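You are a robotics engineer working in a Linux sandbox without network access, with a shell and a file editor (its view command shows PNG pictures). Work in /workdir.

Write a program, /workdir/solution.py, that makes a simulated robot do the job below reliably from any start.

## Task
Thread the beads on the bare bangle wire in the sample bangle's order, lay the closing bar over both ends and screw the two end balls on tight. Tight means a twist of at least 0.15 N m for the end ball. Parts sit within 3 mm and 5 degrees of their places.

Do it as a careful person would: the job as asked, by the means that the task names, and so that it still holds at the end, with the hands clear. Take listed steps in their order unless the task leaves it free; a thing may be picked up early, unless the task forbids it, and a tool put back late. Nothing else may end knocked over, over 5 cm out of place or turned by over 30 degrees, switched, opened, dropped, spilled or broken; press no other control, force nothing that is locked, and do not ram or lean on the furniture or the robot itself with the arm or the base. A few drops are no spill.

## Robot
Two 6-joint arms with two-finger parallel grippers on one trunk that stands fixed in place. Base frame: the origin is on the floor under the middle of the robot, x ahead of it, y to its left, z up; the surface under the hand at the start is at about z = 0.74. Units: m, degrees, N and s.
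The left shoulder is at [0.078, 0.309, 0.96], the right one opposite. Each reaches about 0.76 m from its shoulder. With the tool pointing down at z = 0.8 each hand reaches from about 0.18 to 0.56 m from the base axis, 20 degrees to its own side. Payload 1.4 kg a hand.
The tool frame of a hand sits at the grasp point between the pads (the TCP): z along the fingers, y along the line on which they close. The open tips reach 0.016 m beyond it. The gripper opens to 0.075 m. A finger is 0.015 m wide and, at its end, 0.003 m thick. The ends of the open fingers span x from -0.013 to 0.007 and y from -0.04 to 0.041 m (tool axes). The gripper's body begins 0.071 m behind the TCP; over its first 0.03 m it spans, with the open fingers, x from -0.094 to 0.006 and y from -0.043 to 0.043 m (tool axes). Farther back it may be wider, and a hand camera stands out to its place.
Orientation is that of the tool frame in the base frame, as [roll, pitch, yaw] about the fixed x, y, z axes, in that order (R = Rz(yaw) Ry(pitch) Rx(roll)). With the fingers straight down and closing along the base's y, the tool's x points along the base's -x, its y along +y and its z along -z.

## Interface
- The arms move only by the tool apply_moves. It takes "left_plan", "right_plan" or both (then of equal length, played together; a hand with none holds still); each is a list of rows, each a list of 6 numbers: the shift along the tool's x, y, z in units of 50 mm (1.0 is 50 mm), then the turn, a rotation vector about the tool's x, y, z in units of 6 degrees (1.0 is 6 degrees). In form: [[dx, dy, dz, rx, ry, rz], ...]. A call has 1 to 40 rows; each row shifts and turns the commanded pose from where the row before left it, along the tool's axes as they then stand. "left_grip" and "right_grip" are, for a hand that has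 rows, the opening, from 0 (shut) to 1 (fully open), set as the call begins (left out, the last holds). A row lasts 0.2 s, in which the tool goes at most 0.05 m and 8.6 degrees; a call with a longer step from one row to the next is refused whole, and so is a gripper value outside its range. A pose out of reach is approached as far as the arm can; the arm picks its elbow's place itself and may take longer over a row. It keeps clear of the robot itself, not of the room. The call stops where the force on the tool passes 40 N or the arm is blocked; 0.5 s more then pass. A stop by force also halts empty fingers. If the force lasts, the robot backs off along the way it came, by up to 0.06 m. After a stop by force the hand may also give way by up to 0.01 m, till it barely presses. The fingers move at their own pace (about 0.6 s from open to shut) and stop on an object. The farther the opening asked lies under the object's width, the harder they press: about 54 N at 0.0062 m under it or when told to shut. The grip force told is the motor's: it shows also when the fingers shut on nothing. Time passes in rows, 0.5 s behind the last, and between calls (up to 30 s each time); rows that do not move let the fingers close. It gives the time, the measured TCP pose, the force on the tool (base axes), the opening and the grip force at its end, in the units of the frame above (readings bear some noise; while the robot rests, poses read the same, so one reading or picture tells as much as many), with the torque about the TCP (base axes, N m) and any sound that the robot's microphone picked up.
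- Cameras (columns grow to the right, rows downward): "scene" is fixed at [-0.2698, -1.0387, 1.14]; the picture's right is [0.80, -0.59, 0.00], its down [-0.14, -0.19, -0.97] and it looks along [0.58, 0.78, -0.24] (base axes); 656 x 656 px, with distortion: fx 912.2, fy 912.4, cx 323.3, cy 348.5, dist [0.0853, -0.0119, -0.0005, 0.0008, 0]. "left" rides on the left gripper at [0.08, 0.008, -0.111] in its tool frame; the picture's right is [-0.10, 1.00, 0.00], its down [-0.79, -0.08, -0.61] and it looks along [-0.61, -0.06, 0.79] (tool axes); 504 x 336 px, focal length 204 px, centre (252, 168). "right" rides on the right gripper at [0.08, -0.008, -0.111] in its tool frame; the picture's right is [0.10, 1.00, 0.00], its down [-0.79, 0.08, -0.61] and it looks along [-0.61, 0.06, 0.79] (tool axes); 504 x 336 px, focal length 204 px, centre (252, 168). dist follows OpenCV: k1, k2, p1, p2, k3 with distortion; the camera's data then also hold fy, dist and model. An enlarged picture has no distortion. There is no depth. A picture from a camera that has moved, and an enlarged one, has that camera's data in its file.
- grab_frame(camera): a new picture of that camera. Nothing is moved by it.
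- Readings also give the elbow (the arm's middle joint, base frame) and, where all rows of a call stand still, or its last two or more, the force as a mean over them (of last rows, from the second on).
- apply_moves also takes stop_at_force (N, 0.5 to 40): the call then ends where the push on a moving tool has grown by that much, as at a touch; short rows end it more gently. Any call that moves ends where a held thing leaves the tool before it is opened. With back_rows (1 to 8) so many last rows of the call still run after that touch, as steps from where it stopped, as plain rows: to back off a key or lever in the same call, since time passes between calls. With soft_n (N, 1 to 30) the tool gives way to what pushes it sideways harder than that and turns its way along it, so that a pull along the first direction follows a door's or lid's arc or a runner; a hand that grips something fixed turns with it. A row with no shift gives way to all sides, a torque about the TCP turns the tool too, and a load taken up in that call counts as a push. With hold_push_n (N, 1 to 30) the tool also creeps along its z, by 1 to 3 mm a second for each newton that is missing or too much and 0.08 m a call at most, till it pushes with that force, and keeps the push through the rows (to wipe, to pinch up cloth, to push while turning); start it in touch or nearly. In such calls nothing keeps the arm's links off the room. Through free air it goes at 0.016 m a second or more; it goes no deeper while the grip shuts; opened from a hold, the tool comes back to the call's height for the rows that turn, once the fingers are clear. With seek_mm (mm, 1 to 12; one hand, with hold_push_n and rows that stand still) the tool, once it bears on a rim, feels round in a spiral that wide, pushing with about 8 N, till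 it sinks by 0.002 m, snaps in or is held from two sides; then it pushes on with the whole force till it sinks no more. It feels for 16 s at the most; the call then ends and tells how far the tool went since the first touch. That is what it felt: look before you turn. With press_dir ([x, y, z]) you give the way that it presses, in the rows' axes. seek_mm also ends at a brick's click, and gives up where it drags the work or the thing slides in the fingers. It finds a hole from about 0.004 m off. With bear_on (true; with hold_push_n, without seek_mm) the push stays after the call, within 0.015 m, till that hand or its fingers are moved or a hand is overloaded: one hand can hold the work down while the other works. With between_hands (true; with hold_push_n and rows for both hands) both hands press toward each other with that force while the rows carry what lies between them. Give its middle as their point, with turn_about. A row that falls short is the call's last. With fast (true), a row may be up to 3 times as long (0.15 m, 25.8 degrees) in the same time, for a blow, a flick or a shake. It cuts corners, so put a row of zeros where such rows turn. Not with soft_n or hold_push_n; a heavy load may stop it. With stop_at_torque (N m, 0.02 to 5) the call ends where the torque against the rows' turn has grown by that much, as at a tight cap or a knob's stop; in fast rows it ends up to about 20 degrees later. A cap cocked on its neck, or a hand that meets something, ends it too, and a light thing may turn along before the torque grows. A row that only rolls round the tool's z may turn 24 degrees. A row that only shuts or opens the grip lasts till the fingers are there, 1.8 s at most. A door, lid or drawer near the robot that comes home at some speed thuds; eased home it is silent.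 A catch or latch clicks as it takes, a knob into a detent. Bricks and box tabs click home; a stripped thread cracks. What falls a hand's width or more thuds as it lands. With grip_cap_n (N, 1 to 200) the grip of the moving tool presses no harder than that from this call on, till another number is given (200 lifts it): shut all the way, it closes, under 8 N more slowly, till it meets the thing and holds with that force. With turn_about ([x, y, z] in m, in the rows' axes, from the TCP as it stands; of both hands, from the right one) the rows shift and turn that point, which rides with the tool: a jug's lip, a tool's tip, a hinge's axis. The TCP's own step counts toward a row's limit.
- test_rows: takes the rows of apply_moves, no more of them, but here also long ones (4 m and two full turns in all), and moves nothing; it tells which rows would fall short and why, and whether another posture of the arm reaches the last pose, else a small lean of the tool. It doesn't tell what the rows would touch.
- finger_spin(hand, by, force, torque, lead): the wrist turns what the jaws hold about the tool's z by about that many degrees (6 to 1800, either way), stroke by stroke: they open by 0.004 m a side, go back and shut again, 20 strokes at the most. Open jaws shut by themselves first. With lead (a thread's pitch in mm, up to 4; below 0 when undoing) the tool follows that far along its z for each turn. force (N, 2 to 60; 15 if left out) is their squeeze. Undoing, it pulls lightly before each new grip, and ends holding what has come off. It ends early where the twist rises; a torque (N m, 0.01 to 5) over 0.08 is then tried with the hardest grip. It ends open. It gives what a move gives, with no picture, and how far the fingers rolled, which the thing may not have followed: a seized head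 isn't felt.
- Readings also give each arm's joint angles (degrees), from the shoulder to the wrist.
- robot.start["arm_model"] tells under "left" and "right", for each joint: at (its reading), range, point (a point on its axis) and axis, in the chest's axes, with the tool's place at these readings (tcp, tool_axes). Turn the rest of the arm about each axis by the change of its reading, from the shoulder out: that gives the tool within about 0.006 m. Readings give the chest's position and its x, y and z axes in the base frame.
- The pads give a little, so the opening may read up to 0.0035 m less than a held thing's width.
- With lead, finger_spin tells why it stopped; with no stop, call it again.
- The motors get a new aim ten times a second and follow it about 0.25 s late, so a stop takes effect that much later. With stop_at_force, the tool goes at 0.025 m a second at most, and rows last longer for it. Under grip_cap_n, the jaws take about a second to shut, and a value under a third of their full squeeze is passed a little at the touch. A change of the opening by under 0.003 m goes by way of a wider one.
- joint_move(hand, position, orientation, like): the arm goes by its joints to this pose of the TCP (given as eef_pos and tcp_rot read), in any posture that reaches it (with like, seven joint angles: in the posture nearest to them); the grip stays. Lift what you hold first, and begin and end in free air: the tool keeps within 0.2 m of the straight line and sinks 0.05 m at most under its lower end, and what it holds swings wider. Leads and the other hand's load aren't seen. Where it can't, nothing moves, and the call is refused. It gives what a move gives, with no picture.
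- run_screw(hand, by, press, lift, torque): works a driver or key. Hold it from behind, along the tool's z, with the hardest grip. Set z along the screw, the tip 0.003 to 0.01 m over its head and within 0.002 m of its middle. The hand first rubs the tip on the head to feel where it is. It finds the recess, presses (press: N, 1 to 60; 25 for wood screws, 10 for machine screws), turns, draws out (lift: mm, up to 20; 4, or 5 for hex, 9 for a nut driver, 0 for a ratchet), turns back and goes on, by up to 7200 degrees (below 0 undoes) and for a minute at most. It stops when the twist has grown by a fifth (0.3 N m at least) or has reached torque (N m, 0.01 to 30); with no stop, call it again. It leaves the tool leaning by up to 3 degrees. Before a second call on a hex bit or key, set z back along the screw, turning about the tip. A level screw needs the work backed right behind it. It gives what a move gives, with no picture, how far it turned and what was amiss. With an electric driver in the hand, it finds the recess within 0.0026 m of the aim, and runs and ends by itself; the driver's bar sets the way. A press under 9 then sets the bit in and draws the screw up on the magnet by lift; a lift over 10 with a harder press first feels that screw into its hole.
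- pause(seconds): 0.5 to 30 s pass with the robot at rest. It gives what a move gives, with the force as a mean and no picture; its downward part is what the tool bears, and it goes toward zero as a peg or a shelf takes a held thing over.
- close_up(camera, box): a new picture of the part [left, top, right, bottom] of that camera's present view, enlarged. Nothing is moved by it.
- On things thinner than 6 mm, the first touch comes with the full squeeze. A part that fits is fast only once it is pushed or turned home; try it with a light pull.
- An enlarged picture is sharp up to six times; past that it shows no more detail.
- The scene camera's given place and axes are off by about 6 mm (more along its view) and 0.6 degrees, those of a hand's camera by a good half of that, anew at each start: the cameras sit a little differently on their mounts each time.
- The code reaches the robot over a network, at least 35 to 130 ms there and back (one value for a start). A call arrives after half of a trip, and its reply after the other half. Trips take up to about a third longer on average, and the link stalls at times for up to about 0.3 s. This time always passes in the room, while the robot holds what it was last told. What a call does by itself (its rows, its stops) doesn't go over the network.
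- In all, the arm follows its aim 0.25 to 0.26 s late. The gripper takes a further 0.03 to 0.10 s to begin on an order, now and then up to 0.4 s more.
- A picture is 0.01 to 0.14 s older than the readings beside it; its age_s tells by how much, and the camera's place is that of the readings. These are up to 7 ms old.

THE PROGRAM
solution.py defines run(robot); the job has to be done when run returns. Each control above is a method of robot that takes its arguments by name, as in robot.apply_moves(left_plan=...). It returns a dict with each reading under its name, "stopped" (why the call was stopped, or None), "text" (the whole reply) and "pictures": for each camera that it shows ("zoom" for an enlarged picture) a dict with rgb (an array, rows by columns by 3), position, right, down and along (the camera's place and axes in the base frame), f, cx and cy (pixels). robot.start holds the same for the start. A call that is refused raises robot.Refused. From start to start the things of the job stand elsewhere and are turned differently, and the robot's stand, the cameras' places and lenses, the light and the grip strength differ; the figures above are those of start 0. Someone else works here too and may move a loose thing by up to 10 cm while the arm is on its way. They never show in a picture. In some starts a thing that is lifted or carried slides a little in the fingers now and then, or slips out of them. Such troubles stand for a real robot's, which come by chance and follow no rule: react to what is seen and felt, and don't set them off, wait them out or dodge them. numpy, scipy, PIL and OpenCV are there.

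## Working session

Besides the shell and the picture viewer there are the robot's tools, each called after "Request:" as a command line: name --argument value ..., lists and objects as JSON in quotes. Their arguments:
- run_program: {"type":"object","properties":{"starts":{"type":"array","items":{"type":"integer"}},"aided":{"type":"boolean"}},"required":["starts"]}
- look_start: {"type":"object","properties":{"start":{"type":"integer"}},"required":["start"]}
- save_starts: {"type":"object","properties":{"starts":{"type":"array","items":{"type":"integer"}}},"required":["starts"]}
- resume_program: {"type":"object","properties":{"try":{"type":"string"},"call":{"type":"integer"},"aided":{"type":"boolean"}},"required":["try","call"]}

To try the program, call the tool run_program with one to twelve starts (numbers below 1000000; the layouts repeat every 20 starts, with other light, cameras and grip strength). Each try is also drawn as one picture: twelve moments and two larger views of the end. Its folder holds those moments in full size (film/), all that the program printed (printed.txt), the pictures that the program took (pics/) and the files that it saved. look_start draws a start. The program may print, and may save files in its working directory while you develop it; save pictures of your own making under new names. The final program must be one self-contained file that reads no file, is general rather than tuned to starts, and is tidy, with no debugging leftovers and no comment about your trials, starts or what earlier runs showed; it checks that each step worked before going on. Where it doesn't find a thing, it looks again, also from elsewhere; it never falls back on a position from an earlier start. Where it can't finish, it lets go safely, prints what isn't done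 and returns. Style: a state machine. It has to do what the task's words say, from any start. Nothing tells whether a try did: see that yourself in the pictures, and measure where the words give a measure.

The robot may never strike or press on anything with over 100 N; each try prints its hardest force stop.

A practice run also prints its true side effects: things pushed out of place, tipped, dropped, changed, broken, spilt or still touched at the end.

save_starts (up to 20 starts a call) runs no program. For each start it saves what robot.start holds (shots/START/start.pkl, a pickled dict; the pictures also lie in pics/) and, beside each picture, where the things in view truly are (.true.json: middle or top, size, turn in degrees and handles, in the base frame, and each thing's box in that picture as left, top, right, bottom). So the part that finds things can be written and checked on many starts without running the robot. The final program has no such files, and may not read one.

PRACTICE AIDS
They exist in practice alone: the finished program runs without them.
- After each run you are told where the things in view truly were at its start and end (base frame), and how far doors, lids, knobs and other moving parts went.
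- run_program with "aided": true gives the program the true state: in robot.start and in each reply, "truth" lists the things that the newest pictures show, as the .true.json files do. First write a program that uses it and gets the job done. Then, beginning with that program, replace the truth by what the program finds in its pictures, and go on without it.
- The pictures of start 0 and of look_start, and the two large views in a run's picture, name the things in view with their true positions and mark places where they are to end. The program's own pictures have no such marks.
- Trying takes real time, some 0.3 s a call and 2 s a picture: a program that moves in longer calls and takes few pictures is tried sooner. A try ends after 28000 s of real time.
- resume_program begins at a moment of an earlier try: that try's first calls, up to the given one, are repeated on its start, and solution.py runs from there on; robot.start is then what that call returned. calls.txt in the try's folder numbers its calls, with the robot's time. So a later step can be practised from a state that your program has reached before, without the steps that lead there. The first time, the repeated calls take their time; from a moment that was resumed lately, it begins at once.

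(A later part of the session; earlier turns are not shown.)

```bash
cd /workdir && cat src/60_survey.py src/65_plan.py
```

```text
# ---------------------------------------------------------------- ways through the air

# Heading, pitch and place of the left hand for the look over the table; the right hand mirrors them.
SURVEY = [(0, -5, (0.30, 0.30, 1.00)), (0, 8, (0.46, 0.30, 0.98)), (0, 25, (0.53, 0.30, 0.98)),
          (-30, 22, (0.46, 0.08, 1.00)), (-25, 52, (0.42, 0.14, 1.00)), (-25, 35, (0.36, 0.14, 1.00)),
          (-45, 0, (0.31, 0.08, 1.00))]


def park_pose(arm):
    return pose(tool_rotation(arm.sign * 25, 10), [0.27, arm.sign * 0.42, 1.0])


def survey_views(arms, swing):
    """Pictures of the whole table. With a swing (degrees) about the arms' feet they are taken from elsewhere."""
    views = []
    for arm in arms:
        arm.move(park_pose(arm), opening=FULL_OPENING)
    for arm in arms:
        swung = upright(arm.sign * swing, arm.foot) @ upright(0, -arm.foot)
        for yaw, pitch, position in SURVEY:
            arm.move(swung @ pose(tool_rotation(arm.sign * yaw, pitch), np.multiply(position, [1, arm.sign, 1])), rest=1)
            views += [arm.look(box) for box in ([0, 0, 270, 180], [234, 0, 504, 180])]
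        arm.table_tone = measure_table_tone([v for v in views if v.chain is arm])
        arm.move(park_pose(arm))
    return views


def view_poses(arms, table, part, elevations):
    """Arms, with poses above all things, whose cameras see a part clear of the fingers."""
    for arm in sorted(arms, key=lambda a: norm(a.foot - part.position)):
        for swing, elevation in itertools.product((0, -30, 30, -60, 60), elevations):
            yaw = arm.bearing(part.position) + swing
            rotation = tool_rotation(yaw, 72 - elevation)
            eye, sight = rotation @ arm.mount[:3, 3], tool_rotation(yaw, 90 - elevation)[:, 2]
            goal = pose(rotation, part.position - eye + sight * (CLEAR_Z + eye[2] - part.position[2]) / sight[2])
            if table.in_sight(goal[:3, 3] + eye, part) and arm.reaches(goal):
                yield arm, goal


def front_poses(arms, bangle, pitch):
    """Arms, with poses, whose cameras see a whole bangle from before it: the less the pitch, the more from above."""
    for back, arm, swing in itertools.product((0, 0.06, 0.14), arms, (0, -15, 15, -30, 30)):
        rotation = tool_rotation(bangle.yaw + swing, pitch)
        goal = pose_with(rotation, [0.024, 0, 0.071], bangle.middle - back * level(bangle.yaw + swing))
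        if arm.reaches(goal):
            yield arm, goal


def way_to(arm, goal, table, load=None):
    """Poses that lead a hand to a goal, in one arch over whatever lies between."""
    first, last = arm.joints, arm.solve(goal, arm.zero)[0]
    spheres = np.concatenate([*hand_spheres(arm.opening), np.zeros((0, 4)) if load is None else load])
    coarse = np.array([arm.true(q) for q in np.linspace(first, last, 6)])
    lengths = [max(norm(b[:3, 3] - a[:3, 3]) / 0.027, norm(turn_vector(a[:3, :3].T @ b[:3, :3])) / 0.11)
               for a, b in zip(coarse, coarse[1:])]
    poses = [arm.true(q) for q in np.linspace(first, last, 2 + int(sum(lengths)))]
    heights = np.array([p[2, 3] + table.rise(p, spheres) for p in poses])
    heights = np.minimum(np.maximum.accumulate(heights), np.maximum.accumulate(heights[::-1])[::-1])
    return [arm.true(arm.solve(shifted(p, (z - p[2, 3]) * UP), q, spare=0.012)[0])
            for p, z, q in zip(poses, heights, np.linspace(first, last, len(poses)))]
# ---------------------------------------------------------------- choosing grasps

PICK_PITCHES = (-35, -20, 0, 20, 25, 30, 35, 40, 45, 50, 53)
RELEASE_PITCHES = np.arange(-35, 51)


class Grasp:
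    """How a hand holds a part, or is to: frame is the part's, in the tool's axes, with its x ahead of the hand."""

    def __init__(self, arm, part, rotation, point):
        self.arm, self.part, self.rotation, self.point = arm, part, rotation, point
        self.opening = self.frame = None
        self.saw(pose(rotation.T @ part.frame[:3, :3], point))

    def saw(self, frame):
        axis = frame[:3, 2]
        if self.part.kind != 'ball' and axis[0] + axis[2] > 0:
            axis = -axis
        across = frame[:3, 1] * np.sign(frame[1, 1]) if self.part.kind == 'bar' else np.array([1e-3, 1, 0])
        ahead = unit(np.cross(across, axis))
        self.frame = pose(np.transpose([ahead, np.cross(axis, ahead), axis]), frame[:3, 3])

    @property
    def held_at(self):
        return self.arm.here @ self.frame

    def tool_for(self, yaw, position):
        """The tool pose that holds the part upright at a position."""
        return upright(yaw, position) @ np.linalg.inv(self.frame)

    def release(self):
        """How many more grasps the part needs if it is set down as well as can be, and the pitch for that."""
        ups = -level(RELEASE_PITCHES)[:, :2] @ self.frame[[2, 0], 2]
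        ups = ups if self.part.kind == 'ball' else np.abs(ups)
        if ups.max() > 0.96:
            return 1, RELEASE_PITCHES[ups.argmax()]
        if np.abs(ups).min() < 0.14:
            return 2, RELEASE_PITCHES[np.abs(ups).argmin()]
        return 3, RELEASE_PITCHES[np.abs(ups).argmax()]

    def delivery(self, bangle):
        """The heading from which the hand can put the part on the wire, or None.

        Round parts come best from before the other end: the span of the ends then gives the truest distance.
        """
        x, y, z = self.frame[:3, 2]
        if not (15 <= np.degrees(np.arctan2(-x, -z)) <= 58 and abs(y) < 0.25):
            return None
        over = bangle.tip(bangle.end) + 0.035 * UP
        angles = np.array([90, -90]) if self.part.kind == 'bar' else bangle.end * np.array([20, 10, 30, 0, 40, -10, 50])
        for yaw in bangle.yaw + angles:
            if all(self.arm.reaches(self.tool_for(yaw - stroke, over)) for stroke in {0, 45 * (self.part.kind == 'ball')}):
                return yaw
        return None


def grip_point(pitch, depth):
    """Where a part's middle sits on the pads (tool axes) when their lowest corner is so far below it."""
    sine, cosine = abs(np.sin(np.radians(pitch))), np.cos(np.radians(pitch))
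    inward = min(depth / (sine + cosine), 0.0048)
    across = min((depth - inward * cosine) / max(sine, 1e-3), 0.0065) if pitch else 0.0065
    return np.array([0.007 - across if pitch > 0 else across - 0.006, 0, 0.016 - inward])


def grasp_options(arms, part):
    """Ways to take a part: what speaks against each, how many more grasps it leaves to do, and the grasp."""
    yaws = heading(part.frame[:3, 0]) + np.arange(0, 360, 180 if part.kind == 'bar' else 10)
    for arm, yaw, pitch in itertools.product(arms, yaws, PICK_PITCHES):
        swing, far = abs(wrap(yaw - arm.bearing(part.position))), norm((part.position - arm.foot)[:2])
        if swing < 125 and far < 0.53 + 0.26 * np.sin(np.radians(pitch)) * np.cos(np.radians(swing)):
            grasp = Grasp(arm, part, tool_rotation(yaw, pitch), grip_point(pitch, part.depth - 0.0005))
            tried = sum(np.exp(-norm(turn_vector(r.T @ grasp.rotation)) / 0.3) for r in part.tried)
            cost, more = swing / 40 + abs(pitch - 38) / 15 + 20 * max(far - 0.5, 0) + 4 * tried, grasp.release()[0]
            yield from ((cost + 10 * n, n, grasp) for n in ((0, 1) if more == 1 else (more,)))


def plan_grasp(arms, table, part, most=3):
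    """The best grasp of a part after which it needs at most so many more, or None."""
    best, least, deliverable = None, np.inf, {}
    for cost, more, grasp in sorted(grasp_options(arms, part), key=lambda option: option[0]):
        if more > most or cost >= least:
            continue
        arm, goal = grasp.arm, pose_with(grasp.rotation, grasp.point, part.position)
        key = (arm, *np.round(grasp.frame[:3, 2], 2))
        if not more and key not in deliverable:
            deliverable[key] = grasp.delivery(table.bangle) is not None
        if not (more or deliverable[key]):
            continue
        cost += 3 * (not table.in_sight(place(goal, arm.mount[:3, 3]), part))
        for opening, narrow in ((0.032, 0), (0.024, 1)):
            room = table.room(goal, opening, part)
            total = cost + narrow + (max(0.007 - room, 0) / 0.002) ** 2
            if room > -0.004 and total < least and arm.reaches(goal, spare=0.005):
                best, least, grasp.opening = grasp, total, opening
    return best


def plan_drag(arms, table, part):
    """An arm, its pose with the lower open finger hooked over a part, and a shift that brings the part nearer."""
    for arm in sorted(arms, key=lambda a: norm(a.foot - part.position)):
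        for pitch, swing, roll in itertools.product((60, 68, 76), (0, -10, 10, -25, 25, -40, 40), (90, -90)):
            yaw = arm.bearing(part.position) + swing
            finger = np.array([0, -np.sign(roll) * (FULL_OPENING / 2 + 0.003), 0.008])
            goal = pose_with(tool_rotation(yaw, pitch, roll), finger, part.position + part.depth * UP + 0.005 * level(yaw))
            shift = -0.04 * level(yaw)
            if (all(table.room(shifted(goal, t * shift), FULL_OPENING, part) > -0.004 for t in (0, 0.5, 1))
                    and arm.reaches(shifted(goal, 0.01 * UP), spare=0.005)):
                return arm, goal, shift
    raise Trouble(f'the {part} is out of reach')


class Swing:
    """The widest clockwise swing of a hand round a ball on the wire.

    The hand's errors change along the swing, so the ball's place is kept for each heading.
    """
    PITCH = 35
    POINT = np.array([0.002, 0, 0.0105])

    def __init__(self, arms, ball):
        self.curve = np.array([ball])
        swings = [(arm, [yaw for yaw in arm.bearing(ball) + np.arange(72, -73, -8)
                         if arm.reaches(self.tool_at(yaw, 0.005), spare=0.015)]) for arm in arms]
        self.arm, yaws = max(swings, key=lambda swing: len(swing[1]) - norm(swing[0].foot - ball))
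        if len(yaws) < 5:
            raise Trouble('no hand can swing round the end ball')
        self.first, self.last = yaws[0], yaws[-1]

    def ball_at(self, yaw):
        return np.polyval(self.curve, yaw)

    def saw(self, yaw, ball):
        self.curve[-1] += ball - self.ball_at(yaw)

    def tool_at(self, yaw, above=0.0, point=POINT):
        return pose_with(tool_rotation(yaw, self.PITCH), point, self.ball_at(yaw) + above * UP)


def plan_set_down(arms, table, grasp, regrasp):
    """A tool pose that lays the held part on the table; for a regrasp, so that the next grasp is a better one."""
    more, pitch = grasp.release()
    fallback = None
    for spot in table.free_spots(0.06 if grasp.part.kind == 'bar' else 0.035)[:12]:
        for swing in sorted(range(-120, 121, 15), key=abs):
            rotation = tool_rotation(grasp.arm.bearing(spot) + swing, pitch)
            laid = Part(grasp.part.kind, pose(rotation @ grasp.frame[:3, :3], spot))
            laid.frame[2, 3] += laid.depth
            goal = pose_with(rotation, grasp.frame[:3, 3], laid.position)
            if table.room(goal, 0.032, laid) > 0 and grasp.arm.reaches(shifted(goal, 0.02 * UP)):
                if not regrasp or plan_grasp(arms, table, laid, more - 1):
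                    return goal
                fallback = goal if fallback is None else fallback
    if fallback is None:
        raise Trouble(f'there is no place to set the {grasp.part} down')
    return fallback
```

```bash
cd /workdir && cat src/80_job.py
```

```text
# ---------------------------------------------------------------- the job

CARRY_GRIP_N = 25
TURNING_GRIP_N = 30
FULL_GRIP_N = 200
RELEASE_OPENING = 0.028
SWING_OPENING = 0.034
SEAT_TWIST_NM = 0.1
TIGHTENING_TWIST_NM = 0.2
PROOF_TWIST_NM = 0.17
MOST_TURNS = 12
TROUBLES_A_STEP = 14


class Job:
    """The state machine. Each state is a method that does one step, checks it and returns the next state."""

    def __init__(self, robot):
        shared = {'reading': robot.start}
        self.robot, self.table = robot, Table()
        self.arms = [Arm(robot, side, shared) for side in ('left', 'right')]
        self.part = self.grasp = self.yaw = self.swing = self.failed = None
        self.holding = self.calibrated = False
        self.troubles = self.surveys = self.turned = 0

    @property
    def bangle(self):
        return self.table.bangle

    def run(self, state):
        while state:
            try:
                state = state()
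            except (Trouble, self.robot.Refused) as trouble:
                print(f'{state.__name__}: {trouble}')
                self.failed, self.troubles = state.__name__, self.troubles + 1
                state = self.recover if self.troubles <= TROUBLES_A_STEP else self.give_up

    # ---- helpers

    def travel(self, arm, goal, opening=None):
        """Take a hand through free air to a goal, with the other one out of its way."""
        if arm is not self.arm:
            self.travel(self.arm, park_pose(self.arm))
            self.arm = arm
        load = None
        if self.holding:
            ends = BAR_HOLES if self.part.kind == 'bar' else np.zeros((1, 3))
            load = np.c_[place(self.grasp.frame, ends), np.full(len(ends), 0.01)]
        way = way_to(arm, goal, self.table, load)
        legs = [way[:1], way[1:]] if way[0][2, 3] - arm.here[2, 3] > 0.015 else [way]
        legs = legs + [[goal]] if way[-1][2, 3] - goal[2, 3] > 0.015 else legs[:-1] + [legs[-1] + [goal]]
        for leg in legs:
            stopped = arm.move(*leg, opening=opening, rest=1)
            if stopped:
                raise Trouble(stopped)

    def let_go(self):
        self.arm.grip(RELEASE_OPENING)
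        self.holding = False
        self.arm.nudge(0.03 * UP, step=0.01)

    def lay_down(self, regrasp):
        arm, goal = self.arm, plan_set_down(self.arms, self.table, self.grasp, regrasp)
        self.travel(arm, shifted(goal, 0.03 * UP))
        arm.settle(shifted(goal, 0.009 * UP), 0.003)
        arm.move(shifted(goal, -0.002 * UP), step=0.003, rest=1, free=False)
        self.part.frame, self.part.tried = self.grasp.held_at, []
        note('set', (arm.here - goal)[:3, 3] * 1e3)
        self.table.parts.append(self.part)
        self.let_go()

    def see_held(self, view, reach):
        """Find the part between the fingers, where it may have slid. A ball may also be the wrong way up."""
        expected = self.grasp.held_at
        if self.part.kind == 'bar':
            fit = Edges(view, expected[:3, 3], 0.056 + reach, 0.0002).find(BAR, [expected], reach, depth=0.002, tilt=3, spin=5)
        else:
            guesses = [expected] if self.part.is_bead else [expected, expected @ upright(0, np.zeros(3), 180)]
            fit = Edges(view, expected[:3, 3], 0.0135 + reach, 0.00012).find(
                self.part.shape, guesses, reach, keep=2, depth=3e-5, tilt=3 if self.part.is_bead else 0.01)
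        note('held', fit.support, local(self.arm.here, fit.position) * 1e3, np.degrees(turn_vector(expected[:3, :3].T @ fit.frame[:3, :3])), self.arm.width)
        if fit.support < 0.35 or self.arm.width < 0.008:
            raise Trouble(f'the {self.part} is not in the fingers as it was')
        self.grasp.saw(np.linalg.inv(self.arm.here) @ fit.frame)

    def see_wire(self, view, reach, in_front=()):
        """Find the end of the wire that the next part goes on. Returns the heading from its right end to its left."""
        left, right = self.bangle.find_ends(view, reach, in_front)
        share = (1 + self.bangle.end) / 2
        self.bangle.frame[:3, 3] += share * left + (1 - share) * right - self.bangle.tip(self.bangle.end)
        return heading(left - right)

    def bangle_views(self, turns):
        """Pictures from before the bangle, each after the bangle has been found in it anew."""
        arms = sorted(self.arms, key=lambda a: a is not self.arm)[:2 - self.holding]
        for arm, goal in itertools.islice(front_poses(arms, self.bangle, 30), 2):
            self.travel(arm, goal, None if self.holding else FULL_OPENING)
            view, before = arm.look_at(self.bangle.corners), self.bangle.frame
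            support = self.bangle.find(view, turns)
            note('wire', support, self.bangle.middle * 1e3, self.bangle.yaw)
            if support > 0.3:
                yield view
            else:
                self.bangle.frame = before

    def is_on(self, view):
        """Whether a picture of the bangle shows the next part in its place."""
        wanted = self.bangle.part_at(self.bangle.count)
        size, pixel, reach = {'bar': (0.06, 0.0003, 0.003), 'ball': (0.02, 0.0002, 0.006)}.get(wanted.kind, (0.0175, 0.0002, 0.003))
        fit = Edges(view, wanted.position, size, pixel).find(wanted.shape, [wanted.frame], reach, depth=1e-4, tilt=3)
        note('check', wanted, fit.support, (fit.position - wanted.position) * 1e3, Part(wanted.kind, fit.frame).kind_in(view))
        return fit.support > 0.4 and (not wanted.is_bead or Part(wanted.kind, fit.frame).kind_in(view) == wanted.kind)

    def swing_to(self, yaw, above=0.004):
        """Swing the open hand round the ball to a heading, and find the ball from there."""
        arm, swing = self.arm, self.swing
        now = heading(-arm.here[:3, 0])
        eased = (1 - np.cos(np.linspace(0, np.pi, 3 + int(abs(yaw - now) / 14))[1:])) / 2
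        arm.move(*[swing.tool_at(now + t * (yaw - now), above) for t in eased], swing=24, rest=1, fast=True)
        ball = swing.ball_at(yaw)
        fit = Edges(arm.look_at(ball), ball, 0.022, 0.00012).find(BALL, [upright(0, ball)], 0.008, depth=0.004, tilt=2)
        note('  ball', fit.support, fit.position * 1e3, (fit.position - ball) * 1e3, local(arm.here, fit.position) * 1e3)
        if fit.support < 0.4:
            raise Trouble('the end ball is not on the wire')
        swing.saw(yaw, fit.position)

    def stroke(self, span, pace, squeeze, twist):
        """Grip the ball and turn it by a span, at a pace (degrees a row). Returns whether it met that twist."""
        arm, swing = self.arm, self.swing
        first = min(swing.first, (swing.first + swing.last + span) / 2)
        self.swing_to(first)
        arm.settle(swing.tool_at(first), 0.0015)
        point = local(arm.here, swing.ball_at(first)) * [1, 0, 1]
        arm.grip(0.0, grip_cap_n=squeeze)
        if arm.width < 0.012:
            raise Trouble('the fingers missed the end ball')
        yaws = np.arange(first - pace, max(first - span, swing.last) - 0.1, -pace)
        stopped = arm.move(*[swing.tool_at(yaw, point=point) for yaw in yaws], swing=8.5, free=False, stop_at_torque=twist)
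        held = arm.width > 0.012
        self.turned += first - heading(-arm.here[:3, 0])
        r = arm.reading; F, M = np.array(r[arm.side + '_force']), np.array(r[arm.side + '_moment']); ball = swing.ball_at(heading(-arm.here[:3, 0]))
        note('stroke', twist, round(first - heading(-arm.here[:3, 0]), 1), round(self.turned), (place(arm.here, point) - ball) * 1e3, F, (M + np.cross(arm.here[:3, 3] - ball, F))[2], arm.width)
        arm.grip(SWING_OPENING)
        if not held or (stopped and 'torque' not in stopped):
            raise Trouble('the fingers came off the end ball')
        return bool(stopped)

    # ---- states

    def survey(self):
        """Look over the whole table. The first pictures also tell how the arms' readings are off."""
        self.surveys += 1
        if self.bangle:
            self.travel(self.arm, park_pose(self.arm))
        views = survey_views(self.arms, (0, 25, -12, 50)[(self.surveys - 1) % 4])
        sightings = [seen for view in views for seen in sight_round_parts(view)]
        if not self.calibrated:
            calibrate(views, sightings, FULL_OPENING)
            self.calibrated = True
        self.table.take_stock(TopView(views, FULL_OPENING), sightings)
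        return self.find_wire

    def find_wire(self):
        """Find the bangle that is being made, and go on from what is on it and in the hand."""
        view = next(self.bangle_views(range(-60, 61, 4)), None)
        if view is None:
            raise Trouble('the wire is not in sight')
        if not self.table.sample.count:
            return self.read_sample
        if self.holding:
            return self.lift
        if self.is_on(view):
            return self.measure_swing if self.bangle.next.kind == 'ball' else self.advance
        return self.choose

    def read_sample(self):
        """Read the order of the beads off the sample."""
        sample_bangle = Bangle(self.table.sample.frame)
        sample_bangle.count = len(sample_bangle.places)
        for arm, goal in itertools.islice(front_poses(self.arms, sample_bangle, 48), 4):
            self.travel(arm, goal)
            view = arm.look_at(sample_bangle.corners, 0.02)
            support = sample_bangle.find(view, range(-15, 16, 5))
            kinds = [sample_bangle.part_at(i).kind_in(view) for i in range(2 * len(BEAD_PLACES))]
            note('sample', support, sample_bangle.middle * 1e3, sample_bangle.yaw, kinds)
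            if support > 0.25 and all(kinds):
                for bead, kind in zip(self.bangle.places, kinds):
                    bead.kind = 'yellow' if kind == 'ball' else kind
                self.table.sample = sample_bangle
                return self.choose
        raise Trouble('the sample cannot be read')

    def choose(self):
        """Choose the part that goes on next: for each end, the one that lies most to its side."""
        fitting = [part for part in self.table.parts if part.kind == self.bangle.next.kind]
        if not fitting:
            raise Trouble(f'no {self.bangle.next} is in sight')
        if self.part not in fitting or self.troubles % 4 == 3:
            self.part = max(fitting, key=lambda part: self.bangle.end * part.position[1] - (part is self.part))
        return self.inspect_bar if self.part.kind == 'bar' else self.inspect

    def inspect(self):
        """Look closely at a round part: is it still there, and how does it lie?"""
        part, found = self.part, []
        for elevations in ((58, 70, 50, 40, 33), (80, 70, 45, 36)):
            for arm, goal in itertools.islice(view_poses(self.arms, self.table, part, elevations), 1):
                self.travel(arm, goal, FULL_OPENING)
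                view = arm.look_at(part.position, 0.04)
                found += [(view, point) for kind, point in self.table.update(view, part.position, 0.03)
                          if kind == part.kind and norm(point - part.position) < 0.012][:1]
            if part.is_bead or not found:
                break
        support = part.fit_lie(found) if found else 0
        note('inspect', part, support, part.position * 1e3, part.frame[:3, 2])
        self.table.parts = [other for other in self.table.parts if other is not part] + [part] * (support > 0.4)
        if support > 0.4:
            return self.plan
        self.table.update(self.arm.look_at(part.position, 0.12), part.position, 0)
        raise Trouble(f'the {part} is not where it was')

    def inspect_bar(self):
        bar = self.part
        for arm, goal in itertools.islice(view_poses(self.arms, self.table, bar, (58, 70, 45)), 3):
            self.travel(arm, goal, FULL_OPENING)
            view = arm.look_at(bar.position, 0.06)
            sight = bar.position - view.eye
            guesses = [upright(heading(bar.frame[:3, 0]) + angle, meet_level(view.eye, sight, z))
                       for angle in range(-8, 9, 2) for z in np.arange(TABLE_Z, BAR_REST_Z + 0.006, 0.005)]
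            fit = Edges(view, bar.position, 0.07, 0.0003).find(BAR, guesses, 0.012, keep=2, spin=5)
            note('bar', fit.support, fit.position * 1e3, heading(fit.frame[:3, 0]))
            if fit.support > 0.45:
                bar.frame = upright(heading(fit.frame[:3, 0]), fit.position)
                return self.plan
        self.table.parts.remove(bar)
        raise Trouble('the closing bar is not where it was')

    def plan(self):
        self.grasp = plan_grasp(self.arms, self.table, self.part)
        return self.pick if self.grasp else self.drag

    def drag(self):
        """Draw a part that cannot be grasped nearer, with a fingertip on its top."""
        part = self.part
        arm, goal, shift = plan_drag(self.arms, self.table, part)
        note('drag', arm.side, Rotation.from_matrix(goal[:3, :3]).as_euler('ZYZ', degrees=True))
        self.travel(arm, shifted(goal, 0.035 * UP + shift / 2), FULL_OPENING)
        arm.settle(shifted(goal, 0.012 * UP), 0.002)
        arm.grip(FULL_OPENING)
        fit = Edges(arm.look_at(part.position), part.position, 0.024).find(part.shape, [part.frame], 0.01, tilt=3)
        note('  fit', fit.support, (fit.position - part.position) * 1e3)
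        if fit.support < 0.4:
            raise Trouble(f'the {part} is not where it was')
        goal = shifted(goal, fit.position - part.position)
        arm.settle(shifted(goal, 0.004 * UP), 0.001)
        arm.move(shifted(goal, -0.001 * UP), step=0.003, rest=1, free=False, press=1)
        arm.look_at(part.position); note('  on', (arm.here - goal)[:3, 3] * 1e3)
        arm.move(*[shifted(goal, t * shift - 0.001 * UP) for t in np.linspace(0.1, 1, 10)], rest=1, free=False, press=1)
        arm.look_at(part.position + shift, 0.04); note('  off', (arm.here - shifted(goal, shift))[:3, 3] * 1e3)
        arm.nudge(0.02 * UP, step=0.005)
        part.frame = shifted(part.frame, shift)
        return self.choose

    def pick(self):
        """Go down on the part, led by the hand's camera, and shut the fingers."""
        arm, part, grasp = self.grasp.arm, self.part, self.grasp
        part.tried.append(grasp.rotation)
        note('pick', arm.side, Rotation.from_matrix(grasp.rotation).as_euler('ZYZ', degrees=True), grasp.point * 1e3, grasp.opening)
        size, pixel, spin = (0.056, 0.0002, 3) if part.kind == 'bar' else (0.0135, 0.0001, 0.01)
        self.travel(arm, pose_with(grasp.rotation, grasp.point, part.position + 0.03 * UP), grasp.opening)
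        for reach, height in ((0.008, 0.012), (0.004, 0.0), (0.004, None)):
            view = arm.look_at(place(part.frame, part.shape.points), 0.01)
            fit = Edges(view, part.position, size + reach, pixel).find(part.shape, [part.frame], reach, tilt=3, spin=spin)
            note('  fit', fit.support, (fit.position - part.position) * 1e3, local(arm.here, fit.position) * 1e3, np.degrees(turn_vector(fit.frame[:3, :3] @ part.frame[:3, :3].T)))
            if fit.support > 0.4:
                part.frame = fit.frame if part.kind == 'bar' else pose(part.frame[:3, :3], fit.position)
            elif reach > 0.005:
                raise Trouble(f'the {part} is not where it was')
            if height is not None:
                arm.settle(pose_with(grasp.rotation, grasp.point, part.position + height * UP), 0.003 if height else 0.001)
        if part.depth < 0.005:
            arm.move(pose_with(grasp.rotation, grasp.point, part.position - 0.001 * UP), free=False, press=1.5)
        arm.grip(0.0, grip_cap_n=CARRY_GRIP_N)
        grasp.saw(np.linalg.inv(arm.here) @ part.frame)
        if arm.width < 0.008:
            raise Trouble(f'the fingers missed the {part}')
        self.holding = True
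        self.table.parts.remove(part)
        return self.lift

    def lift(self):
        self.travel(self.arm, self.arm.true(self.arm.solve(shifted(self.arm.here, 0.035 * UP), self.arm.joints, 0.012)[0]))
        self.see_held(self.arm.look_at(place(self.grasp.held_at, self.part.shape.points), 0.01), 0.005)
        self.yaw = self.grasp.delivery(self.bangle)
        return self.set_down if self.yaw is None else self.line_up

    def set_down(self):
        """Lay the part on a free spot, turned so that it can be taken better."""
        self.lay_down(regrasp=True)
        return self.survey if self.failed == 'find_wire' else self.choose

    def line_up(self):
        """Bring the part over the wire, and find both by the hand's camera."""
        arm, grasp, bangle = self.arm, self.grasp, self.bangle
        is_bar = self.part.kind == 'bar'
        over = self.part.height / 2 * UP - 0.018 * is_bar * level(bangle.yaw)
        self.travel(arm, grasp.tool_for(self.yaw, bangle.tip(bangle.end) + over + 0.018 * UP))
        for reach, gap in ((0.009, 0.008), (0.005, None)):
            body = place(grasp.held_at, self.part.shape.points)
            view = arm.look_at([bangle.tip(1), bangle.tip(-1), *body], reach + 0.008)
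            span = self.see_wire(view, reach, [body])
            self.see_held(view, 0.004)
            self.yaw += is_bar * wrap(span - self.yaw, 180)
            if gap:
                arm.settle(grasp.tool_for(self.yaw, bangle.tip(bangle.end) + over + gap * UP), 0.002)
        return self.start_ball if self.part.kind == 'ball' else self.thread

    def over_wire(self, height, ahead=0.0, aside=0.0, turned=0.0):
        """The tool pose with the underside of the held part so high over the wire's end."""
        shift = (self.part.height / 2 + height) * UP + ahead * level(self.yaw) + aside * level(self.yaw + 90)
        return self.grasp.tool_for(self.yaw + turned, self.bangle.tip(self.bangle.end) + shift)

    def sunk(self):
        note('  sunk', local(upright(self.yaw, self.bangle.tip(self.bangle.end) + self.part.height / 2 * UP), self.grasp.held_at[:3, 3]) * 1e3)
        return self.bangle.middle[2] + self.part.height / 2 - self.grasp.held_at[2, 3]

    def thread(self):
        """Lower a bead or the bar on the wire. If it lands on the tip, rub it round till the tip finds the hole."""
        arm = self.arm
        for radius in (0, 0.0015, 0.0022, 0.003):
            arm.settle(self.over_wire(0.002), 0.0008)
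            rub = [self.over_wire(-0.002, radius * x, 0.7 * radius * y) for x, y in circle(8) if radius]
            arm.move(*rub, self.over_wire(-0.0085), step=0.003, rest=1, free=False)
            if 0.002 < self.sunk() < 0.0075:
                arm.move(self.over_wire(-0.012), step=0.003, rest=1, free=False)
            if self.sunk() > 0.006:
                self.let_go()
                return self.check
        raise Trouble(f'the {self.part} does not go on the wire')

    def start_ball(self):
        """Press the ball lightly on the thread and turn it in. It has caught if it withstands a light pull."""
        arm = self.arm
        arm.settle(self.over_wire(0.002), 0.0006)
        arm.move(self.over_wire(-0.001), step=0.002, rest=1, free=False, press=1.0)
        self.sunk()
        arm.move(*[self.over_wire(-0.001, turned=-angle) for angle in range(5, 46, 5)], rest=1, free=False, press=2.0)
        self.sunk()
        arm.move(self.over_wire(0.0055, turned=-45), step=0.003, rest=1, free=False)
        if self.sunk() < -0.003:
            raise Trouble('the end ball has not caught the thread')
        self.let_go()
        return self.measure_swing

    def measure_swing(self):
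        """Find the ball from the end, the middle and the start of the hand's swing round it."""
        swing = self.swing = Swing(self.arms, self.bangle.tip(self.bangle.end) + 0.006 * UP)
        note('strokes', swing.arm.side, swing.first, swing.last)
        self.travel(swing.arm, swing.tool_at(swing.last, 0.014), SWING_OPENING)
        yaws, seen = np.linspace(swing.last, swing.first, 3), []
        for yaw, above in zip(yaws, (0.01, 0.004, 0.004)):
            self.swing_to(yaw, above)
            seen.append(swing.ball_at(yaw))
        swing.curve, self.turned = np.polyfit(yaws, seen, 2), 0
        return self.run_down

    def run_down(self):
        """Turn the ball down its thread in long strokes, till it meets its seat."""
        if self.turned > 360 * MOST_TURNS:
            raise Trouble('the end ball does not come to its seat')
        return self.tighten if self.stroke(180, 8, TURNING_GRIP_N, SEAT_TWIST_NM) else self.run_down

    def tighten(self):
        """Turn the ball tight, slowly. It is tight if it then withstands the proof twist under a new grip."""
        self.stroke(15, 1.5, FULL_GRIP_N, TIGHTENING_TWIST_NM)
        if not self.stroke(12, 1.5, FULL_GRIP_N, PROOF_TWIST_NM):
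            return self.run_down
        self.arm.nudge(0.03 * UP, step=0.01)
        return self.check

    def check(self):
        """See whether the part has come to rest in its place."""
        if not any(self.is_on(view) for view in self.bangle_views(range(-12, 13, 4))):
            raise Trouble(f'the {self.bangle.next} is not on the bangle')
        return self.advance

    def advance(self):
        self.bangle.count += 1
        self.troubles, self.failed = 0, None
        return self.choose if self.bangle.count < len(self.bangle.places) else self.finish

    def recover(self):
        """Back off, and look again at whatever the failed step has left in doubt."""
        if self.holding and self.arm.width > 0.008:
            self.arm.nudge(0.015 * UP, step=0.005, free=False)
            if self.failed == 'find_wire' or self.troubles % 4 == 0:
                return self.set_down
            return self.find_wire if self.failed == 'line_up' else self.lift
        if self.holding:
            self.part.frame = upright(heading(self.grasp.held_at[:3, 0]), [*self.grasp.held_at[:2, 3], TABLE_Z + RADIUS])
            self.table.parts.append(self.part)
        self.let_go()
        if not self.bangle or self.failed in ('survey', 'find_wire', 'read_sample', 'choose', 'check'):
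            return self.survey
        return self.find_wire if self.failed in ('thread', 'start_ball', 'measure_swing', 'run_down', 'tighten') else self.choose

    def give_up(self):
        """Put down what is in the hand, take the hands away and tell what is left to do."""
        try:
            if self.holding:
                self.lay_down(regrasp=False)
            else:
                self.let_go()
            if self.bangle:
                self.travel(self.arm, park_pose(self.arm))
        except (Trouble, self.robot.Refused) as trouble:
            print(f'The hand is not clear: {trouble}')
        if self.bangle and self.table.sample.count:
            print('Not done:', ', '.join(str(part) for part in self.bangle.places[self.bangle.count:]))
        else:
            print('Not done: the beads, the closing bar and the end balls')

    def finish(self):
        """Compare the bangle with the sample once more, and take the hands away."""
        arms = sorted(self.arms, key=lambda a: a is not self.arm)
        doubtful = set(range(2 * len(BEAD_PLACES)))
        for arm, goal in itertools.islice(front_poses(arms, self.bangle, 48), 2):
            if doubtful:
                self.travel(arm, goal, FULL_OPENING)
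                view = arm.look_at(self.bangle.corners)
                note('final', self.bangle.find(view, range(-12, 13, 4)), self.bangle.middle * 1e3, self.bangle.yaw)
                doubtful = {i for i in doubtful if self.bangle.part_at(i).kind_in(view) != self.bangle.places[i].kind}
        self.travel(self.arm, park_pose(self.arm))
        print(f'All parts are on, but {len(doubtful)} beads do not look like the sample' if doubtful else
              'Done: the beads match the sample, the bar is on and both end balls are tight')


def run(robot):
    job = Job(robot)
    job.run(job.survey)
```

```bash
cd /workdir && cat dev.py exp.py build.py resume.py summ.py lg.py show.py
```

```text
import pickle, time
np.set_printoptions(precision=2, suppress=True, linewidth=200, floatmode='fixed', sign=' ')
LOG = []
TEXT = open('trace.txt', 'w')
def note(*a):
    _print(f'[{len(LOG) - 1}]', *[round(float(x), 3) if isinstance(x, (float, np.floating)) else x for x in a], file=TEXT, flush=True)
_print = print
def print(*a):
    note('##', *a); _print(*a)
def keep(tag, v, **kw):
    v.entry = dict(tag=tag, rgb=cv2.imencode('.jpg', v.rgb, [cv2.IMWRITE_JPEG_QUALITY, 98, cv2.IMWRITE_JPEG_SAMPLING_FACTOR, cv2.IMWRITE_JPEG_SAMPLING_FACTOR_444])[1], focal=v.focal, centre=v.centre, frame=v.frame, tool=getattr(v, 'tool', None),
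                   tone=v.table_tone if hasattr(v, 'chain') else None, fits=[], **kw)
    LOG.append(v.entry)
    return v
def scene(robot, tag, X, size=0.035):
    p = robot.start['pictures']['scene']; v = View(p['rgb'], p['f'], [p['cx'], p['cy']], camera_pose(p))
    h = size * v.focal / norm(X - v.eye); u = np.clip(v.project(X), h, 656 - h)
    z = robot.close_up(camera='scene', box=[float(a) for a in np.r_[u - h, u + h]])['pictures']['zoom']
    return keep('S ' + tag, View(z['rgb'], z['f'], [z['cx'], z['cy']], camera_pose(z)))
import sys
def _caller():
    f = sys._getframe(2)
    while f.f_code.co_name in ('look_at', '<listcomp>', '<genexpr>', '<lambda>'): f = f.f_back
    return f.f_code.co_name
_look = Arm.look
def _look2(self, box):
    return keep(self.side[0] + ' ' + _caller(), _look(self, box), joints=self.joints, width=self.width, side=self.side)
Arm.look = _look2
_fit = Edges.fit
def _fit2(self, shape, frame, **kw):
    f = _fit(self, shape, frame, **kw)
    name = ([k for k in ('BEAD', 'BALL', 'BAR', 'WIRE_END', 'BALL_MOUTH') if globals()[k] is shape] + ['JOINED'])[0]
    if hasattr(self.view, 'entry') and name != 'BALL_MOUTH':
        e = self.view.entry
        e['fits'].append((name, e['frame'] @ np.linalg.inv(self.view.frame) @ f.frame, f.support))
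        if f.support >= max(s for n, _, s in e['fits'] if n == name):
            e.setdefault('dots', {})[name] = (f.support, self.view.project(place(f.frame, shape.points[shape.seen_from(local(f.frame, self.view.eye))])).astype(np.float32))
    return f
Edges.fit = _fit2
MOVES = []
_move = Arm.move
def _move2(self, *goals, **kw):
    q0 = self.joints; b = self.bias.copy()
    r = _move(self, *goals, **kw)
    MOVES.append((self.side, len(goals), kw.get('free', True), q0, self.solve(goals[-1], self.joints)[0], self.joints, b, (self.here - goals[-1])[:3, 3]))
    extra = [l for l in self.reading['text'].split('\n') if l and not l.startswith(('clock', 'left_', 'right_', 'chest', 'left joints', 'right joints', 'stops so far'))]
    if extra: note('!!', _caller(), ' | '.join(extra)[:200])
    return r
Arm.move = _move2
import functools, base64, traceback
CALLS = [0]
class Counted:
    def __init__(self, robot): self._r = robot; self.start = robot.start; self.Refused = robot.Refused
    def __getattr__(self, k):
        f = getattr(self._r, k)
        def g(**kw):
            CALLS[0] += 1
            return f(**kw)
        return g
def plain(x, seen):
    if isinstance(x, Arm): return ('@arm', x.side)
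    if type(x).__name__ in ('Part', 'Block', 'Bangle', 'Table', 'Grasp', 'Swing'):
        if id(x) in seen: return ('@ref', id(x))
        seen.add(id(x)); return ('@obj', type(x).__name__, id(x), {k: plain(v, seen) for k, v in vars(x).items()})
    if isinstance(x, list): return [plain(v, seen) for v in x]
    return x
def unplain(x, job, seen):
    if isinstance(x, list): return [unplain(v, job, seen) for v in x]
    if isinstance(x, tuple) and len(x) and isinstance(x[0], str) and x[0].startswith('@'):
        if x[0] == '@arm': return [a for a in job.arms if a.side == x[1]][0]
        if x[0] == '@ref': return seen[x[1]]
        o = seen[x[2]] = object.__new__(globals()[x[1]])
        for k, v in x[3].items(): vars(o)[k] = unplain(v, job, seen)
        return o
    return x
SNAPS = []
ARM_KEYS = ('errors', 'table_tone', 'aim', 'bias', 'doubt', 'opening', 'given_mount', 'zero', 'points', 'axes', 'tool', 'foot')
def snap(job, name):
    seen = set()
    pic = {k: (v if k != 'rgb' else v.shape) for k, v in job.arms[0].picture.items()}, {k: (v if k != 'rgb' else v.shape) for k, v in job.arms[1].picture.items()}
    SNAPS.append((CALLS[0], name, pickle.dumps(dict(state=name, pic=pic, job={k: plain(v, seen) for k, v in vars(job).items() if k not in ('robot', 'arms') and not callable(v)}, arms=[{k: getattr(a, k) for k in ARM_KEYS} for a in job.arms]))))
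T0 = time.time()
def traced(f):
    @functools.wraps(f)
    def g(self):
        if sys._getframe(1).f_code.co_name == 'run':
            note('>>', f.__name__, f'call {CALLS[0]} snap {len(SNAPS)} t={self.arm.reading["clock"]:.0f} real={time.time() - T0:.0f}', self.bangle.count if self.bangle else '')
            snap(self, f.__name__)
            if STOP(self, f.__name__): return None
        return f(self)
    return g
STOP = lambda job, name: False
RESUME = None
def run(robot):
    for k, f in list(vars(Job).items()):
        if callable(f) and f.__code__.co_argcount == 1 and not f.__code__.co_flags & 12: setattr(Job, k, traced(f))
    robot = Counted(robot)
    try:
        if RESUME:
            d = pickle.loads(base64.b64decode(RESUME)); seen = {}
            robot.start = dict(robot.start, pictures={s: dict(p, rgb=np.zeros(p['rgb'], np.uint8)) for s, p in zip(('left', 'right'), d['pic'])})
            if 'left_eef_pos' not in robot.start: robot.start = dict(robot.pause(seconds=0.5), arm_model=robot.start['arm_model'], pictures=robot.start['pictures'])
            job = Job(robot)
            for a, v in zip(job.arms, d['arms']): vars(a).update(v)
            for k, v in d['job'].items(): setattr(job, k, unplain(v, job, seen))
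            job.run(getattr(job, globals().get('STATE') or d['state']))
        else:
            job = Job(robot); job.run(job.survey)
    except Exception:
        print('\n'.join(l[:160] for l in traceback.format_exc().split('\n') if '^^' not in l)[-900:])
    finally:
        pickle.dump(MOVES, open('moves.pkl', 'wb'))
        pickle.dump(LOG, open('log.pkl', 'wb'))
        pickle.dump(SNAPS, open('snaps.pkl', 'wb'))

HANDS = np.array([[0.2829, 0.4316, 1.0017, 0.3206, -0.2312, 1.0036], [0.2829, 0.4341, 1.0008, 0.2953, -0.1559, 1.0034], [0.2806, 0.1823, 1.0034, 0.2712, -0.4457, 1.0021], [0.3076, 0.2408, 1.0039, 0.2865, -0.4233, 1.0025], [0.2194, 0.5041, 1.0032, 0.2653, -0.0615, 1.0036], [0.2902, 0.4146, 1.0023, 0.3196, -0.2734, 1.0054], [0.2741, 0.4441, 1.0015, 0.2989, -0.155, 1.0053], [0.2792, 0.4407, 1.0045, 0.2907, -0.1678, 1.0031], [0.2642, 0.0732, 1.0038, 0.2852, -0.1736, 1.0036], [0.2795, 0.437, 1.0024, 0.2407, -0.4864, 1.0034], [0.2498, 0.4748, 1.0281, 0.2609, -0.0829, 1.0257], [0.2999, 0.2563, 1.0251, 0.2634, -0.0705, 1.0037], [0.3077, 0.1284, 1.0039, 0.2639, -0.4654, 1.0052], [0.259, 0.4629, 1.0012, 0.3018, -0.1425, 1.0036], [0.3186, 0.2332, 1.0038, 0.2832, -0.431, 1.0028], [0.262, 0.0826, 1.0038, 0.2704, -0.1964, 1.0344], [0.326, 0.2243, 1.0036, 0.269, -0.0633, 1.0028], [0.2696, 0.4523, 1.0028, 0.2533, -0.4723, 1.0305], [0.2765, 0.4382, 1.0004, 0.322, -0.2283, 1.0037], [0.3085, 0.1328, 1.0038, 0.3016, -0.1421, 1.0032]])
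def layout(job): return -1 if RESUME else int(norm(HANDS - np.r_[job.robot.start['left_eef_pos'], job.robot.start['right_eef_pos']]).argmin())
def _stop(job, name):
    b = job.bangle; L = layout(job)
    if name == 'choose' and b.count == 0:
        if L == 6:
            far = [p for p in job.table.parts if p.kind == 'pink' and p.position[0] > 0.7]
            if far: b.places[0].kind = 'pink'; job.part = far[0]
        else: b.count = 12 if L in (0, 9) else 13
    if name == 'advance' or (name == 'check' and b.count == 12): return True
    return job.troubles > 4
STOP = _stop
_find = Bangle.find
def _find2(self, view, turns):
    c = self.count
    if self.places[0].kind != 'bead' and c >= 12: self.count = 0
    r = _find(self, view, turns); self.count = c
    return r
Bangle.find = _find2
import glob,sys
parts=[open(f).read().strip('\n') for f in sorted(glob.glob('/workdir/src/*.py'))]
open('/workdir/core.py','w').write('\n\n\n'.join(parts)+'\nnote=print\n')
open('/workdir/solution.py','w').write('\n\n\n'.join(parts+[open(f).read().strip('\n') for f in sys.argv[1:]])+'\n')
# python3 resume.py RUN SNAP [STATE] [extra files] : builds solution.py that resumes from that snapshot
import sys,pickle,base64,subprocess
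run,k=sys.argv[1],int(sys.argv[2]); c,name,b=pickle.load(open(f'runs/{run}/snaps.pkl','rb'))[k]
st=[a for a in sys.argv[3:] if not a.endswith('.py')]
open('tmp/res.py','w').write(f"RESUME={base64.b64encode(b)!r}\nCALLS[0]={c}\nSTATE={st[0] if st else None!r}\n")
subprocess.run(['python3','build.py','dev.py','tmp/res.py']+[a for a in sys.argv[3:] if a.endswith('.py')]); print('call',c,name)
import sys,glob,re
for f in sorted(glob.glob(f'/workdir/runs/{sys.argv[1]}*/trace.txt')):
    L=open(f).read().split('\n'); last=[l for l in L if '>>' in l][-1]
    print('==',f.split('/')[-2],last)
    cnt=''
    for l in L:
        if '>>' in l: cnt=l.split()[-1]; sn=l.split()[6]
        if '##' in l or ('!!' in l and 'torque grew' not in l): print('  ',f'n={cnt} snap={sn}',l[:150])
import pickle,sys,time,glob
from core import *
from mont import mont
np.set_printoptions(precision=2,suppress=True,linewidth=200,floatmode='fixed',sign=' ')
def load(run):
    L=pickle.load(open(f'runs/{run}/log.pkl','rb')); out=[]
    for l in L:
        rgb=l['rgb'] if l['rgb'].ndim==3 else cv2.imdecode(l['rgb'],1)
        v=View(rgb,l['focal'],l['centre'],l['frame']); v.table_tone=l['tone']; v.tool=l['tool']; v.l=l; v.tag=l['tag']; out.append(v)
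    return out
def bgr(v): return np.ascontiguousarray(v.rgb[:,:,::-1])
def overlay(E,fits,size=420,gain=1.3):
    im=np.clip(bgr(E.patch)*gain,0,255).astype(np.uint8); k=size/len(im); im=cv2.resize(im,(size,size),interpolation=cv2.INTER_CUBIC)
    for sh,fr in fits:
        for p in E.outline(sh,fr)[1]: cv2.circle(im,tuple(np.round(((p+.5)*k-.5)*16).astype(int).tolist()),8,(0,255,0),-1,cv2.LINE_AA,4)
    return im
import json
def truth(s): return json.load(open(f'shots/{s%20}/pics/000_scene.true.json'))['things']
def handviews(run):
    s=int(run.split('start')[1]); st=pickle.load(open(f'shots/{s%20}/start.pkl','rb')); ch={k:Chain(st,k) for k in('left','right')}; out=[]
    for v in load(run):
        h=HandView(dict(rgb=v.rgb,f=v.focal,cx=v.centre[0]+.5,cy=v.centre[1]+.5),ch[v.l['side']],v.l['joints']); h.l=v.l; h.tag=v.tag; h.chain.table_tone=v.l['tone']; out.append(h)
    return out
def snapshot(run,k):
    import core
    d=pickle.loads(pickle.load(open(f'runs/{run}/snaps.pkl','rb'))[k][2]); s=int(run.split('start')[1].split('_')[0])%20
    class R: start=pickle.load(open(f'shots/{s}/start.pkl','rb')); Refused=KeyError
    job=Job(R); seen={}
    for a,v in zip(job.arms,d['arms']): vars(a).update(v)
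    def un(x):
        if isinstance(x,list): return [un(v) for v in x]
        if isinstance(x,tuple) and len(x) and isinstance(x[0],str) and x[0].startswith('@'):
            if x[0]=='@arm': return [a for a in job.arms if a.side==x[1]][0]
            if x[0]=='@ref': return seen[x[1]]
            o=seen[x[2]]=object.__new__(getattr(core,x[1]))
            for k,v in x[3].items(): vars(o)[k]=un(v)
            return o
        return x
    for k,v in d['job'].items(): setattr(job,k,un(v))
    return job
import core
from lg import *
def draw(v,gain=1.0):
    im=np.clip(bgr(v)*gain,0,255).astype(np.uint8); best={}
    best=v.l.get('dots',{})
    for name,(sup,P) in best.items():
        for p in P[::2 if name=="JOINED" else 1]: cv2.circle(im,tuple(np.round(np.clip(p,-999,999)*16).astype(int).tolist()),9,(0,255,0),-1,cv2.LINE_AA,4)
    if v.tool is not None: im=np.ascontiguousarray(im[::-1,::-1])
    return im,' '.join(f'{b[0]:.2f}' for b in best.values())
def show(items,cols=5,out='tmp/a.jpg',width=1750):
    d=[draw(v) for _,v in items]
    mont([x[0] if x[0].shape[0]<400 else x[0][110:547] for x in d],out,cols,min(504,width//cols),[f"{i} {v.tag} {x[1]}" for (i,v),x in zip(items,d)])
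if __name__=='__main__':
    a=sys.argv[1:]; cols=int(a.pop()) if len(a)%2 else 5; items=[]
    for run,idx in zip(a[::2],a[1::2]):
        L=load(run); items+=[(i,L[i]) for i in eval(idx) if i<len(L)]
    show(items,cols)
```

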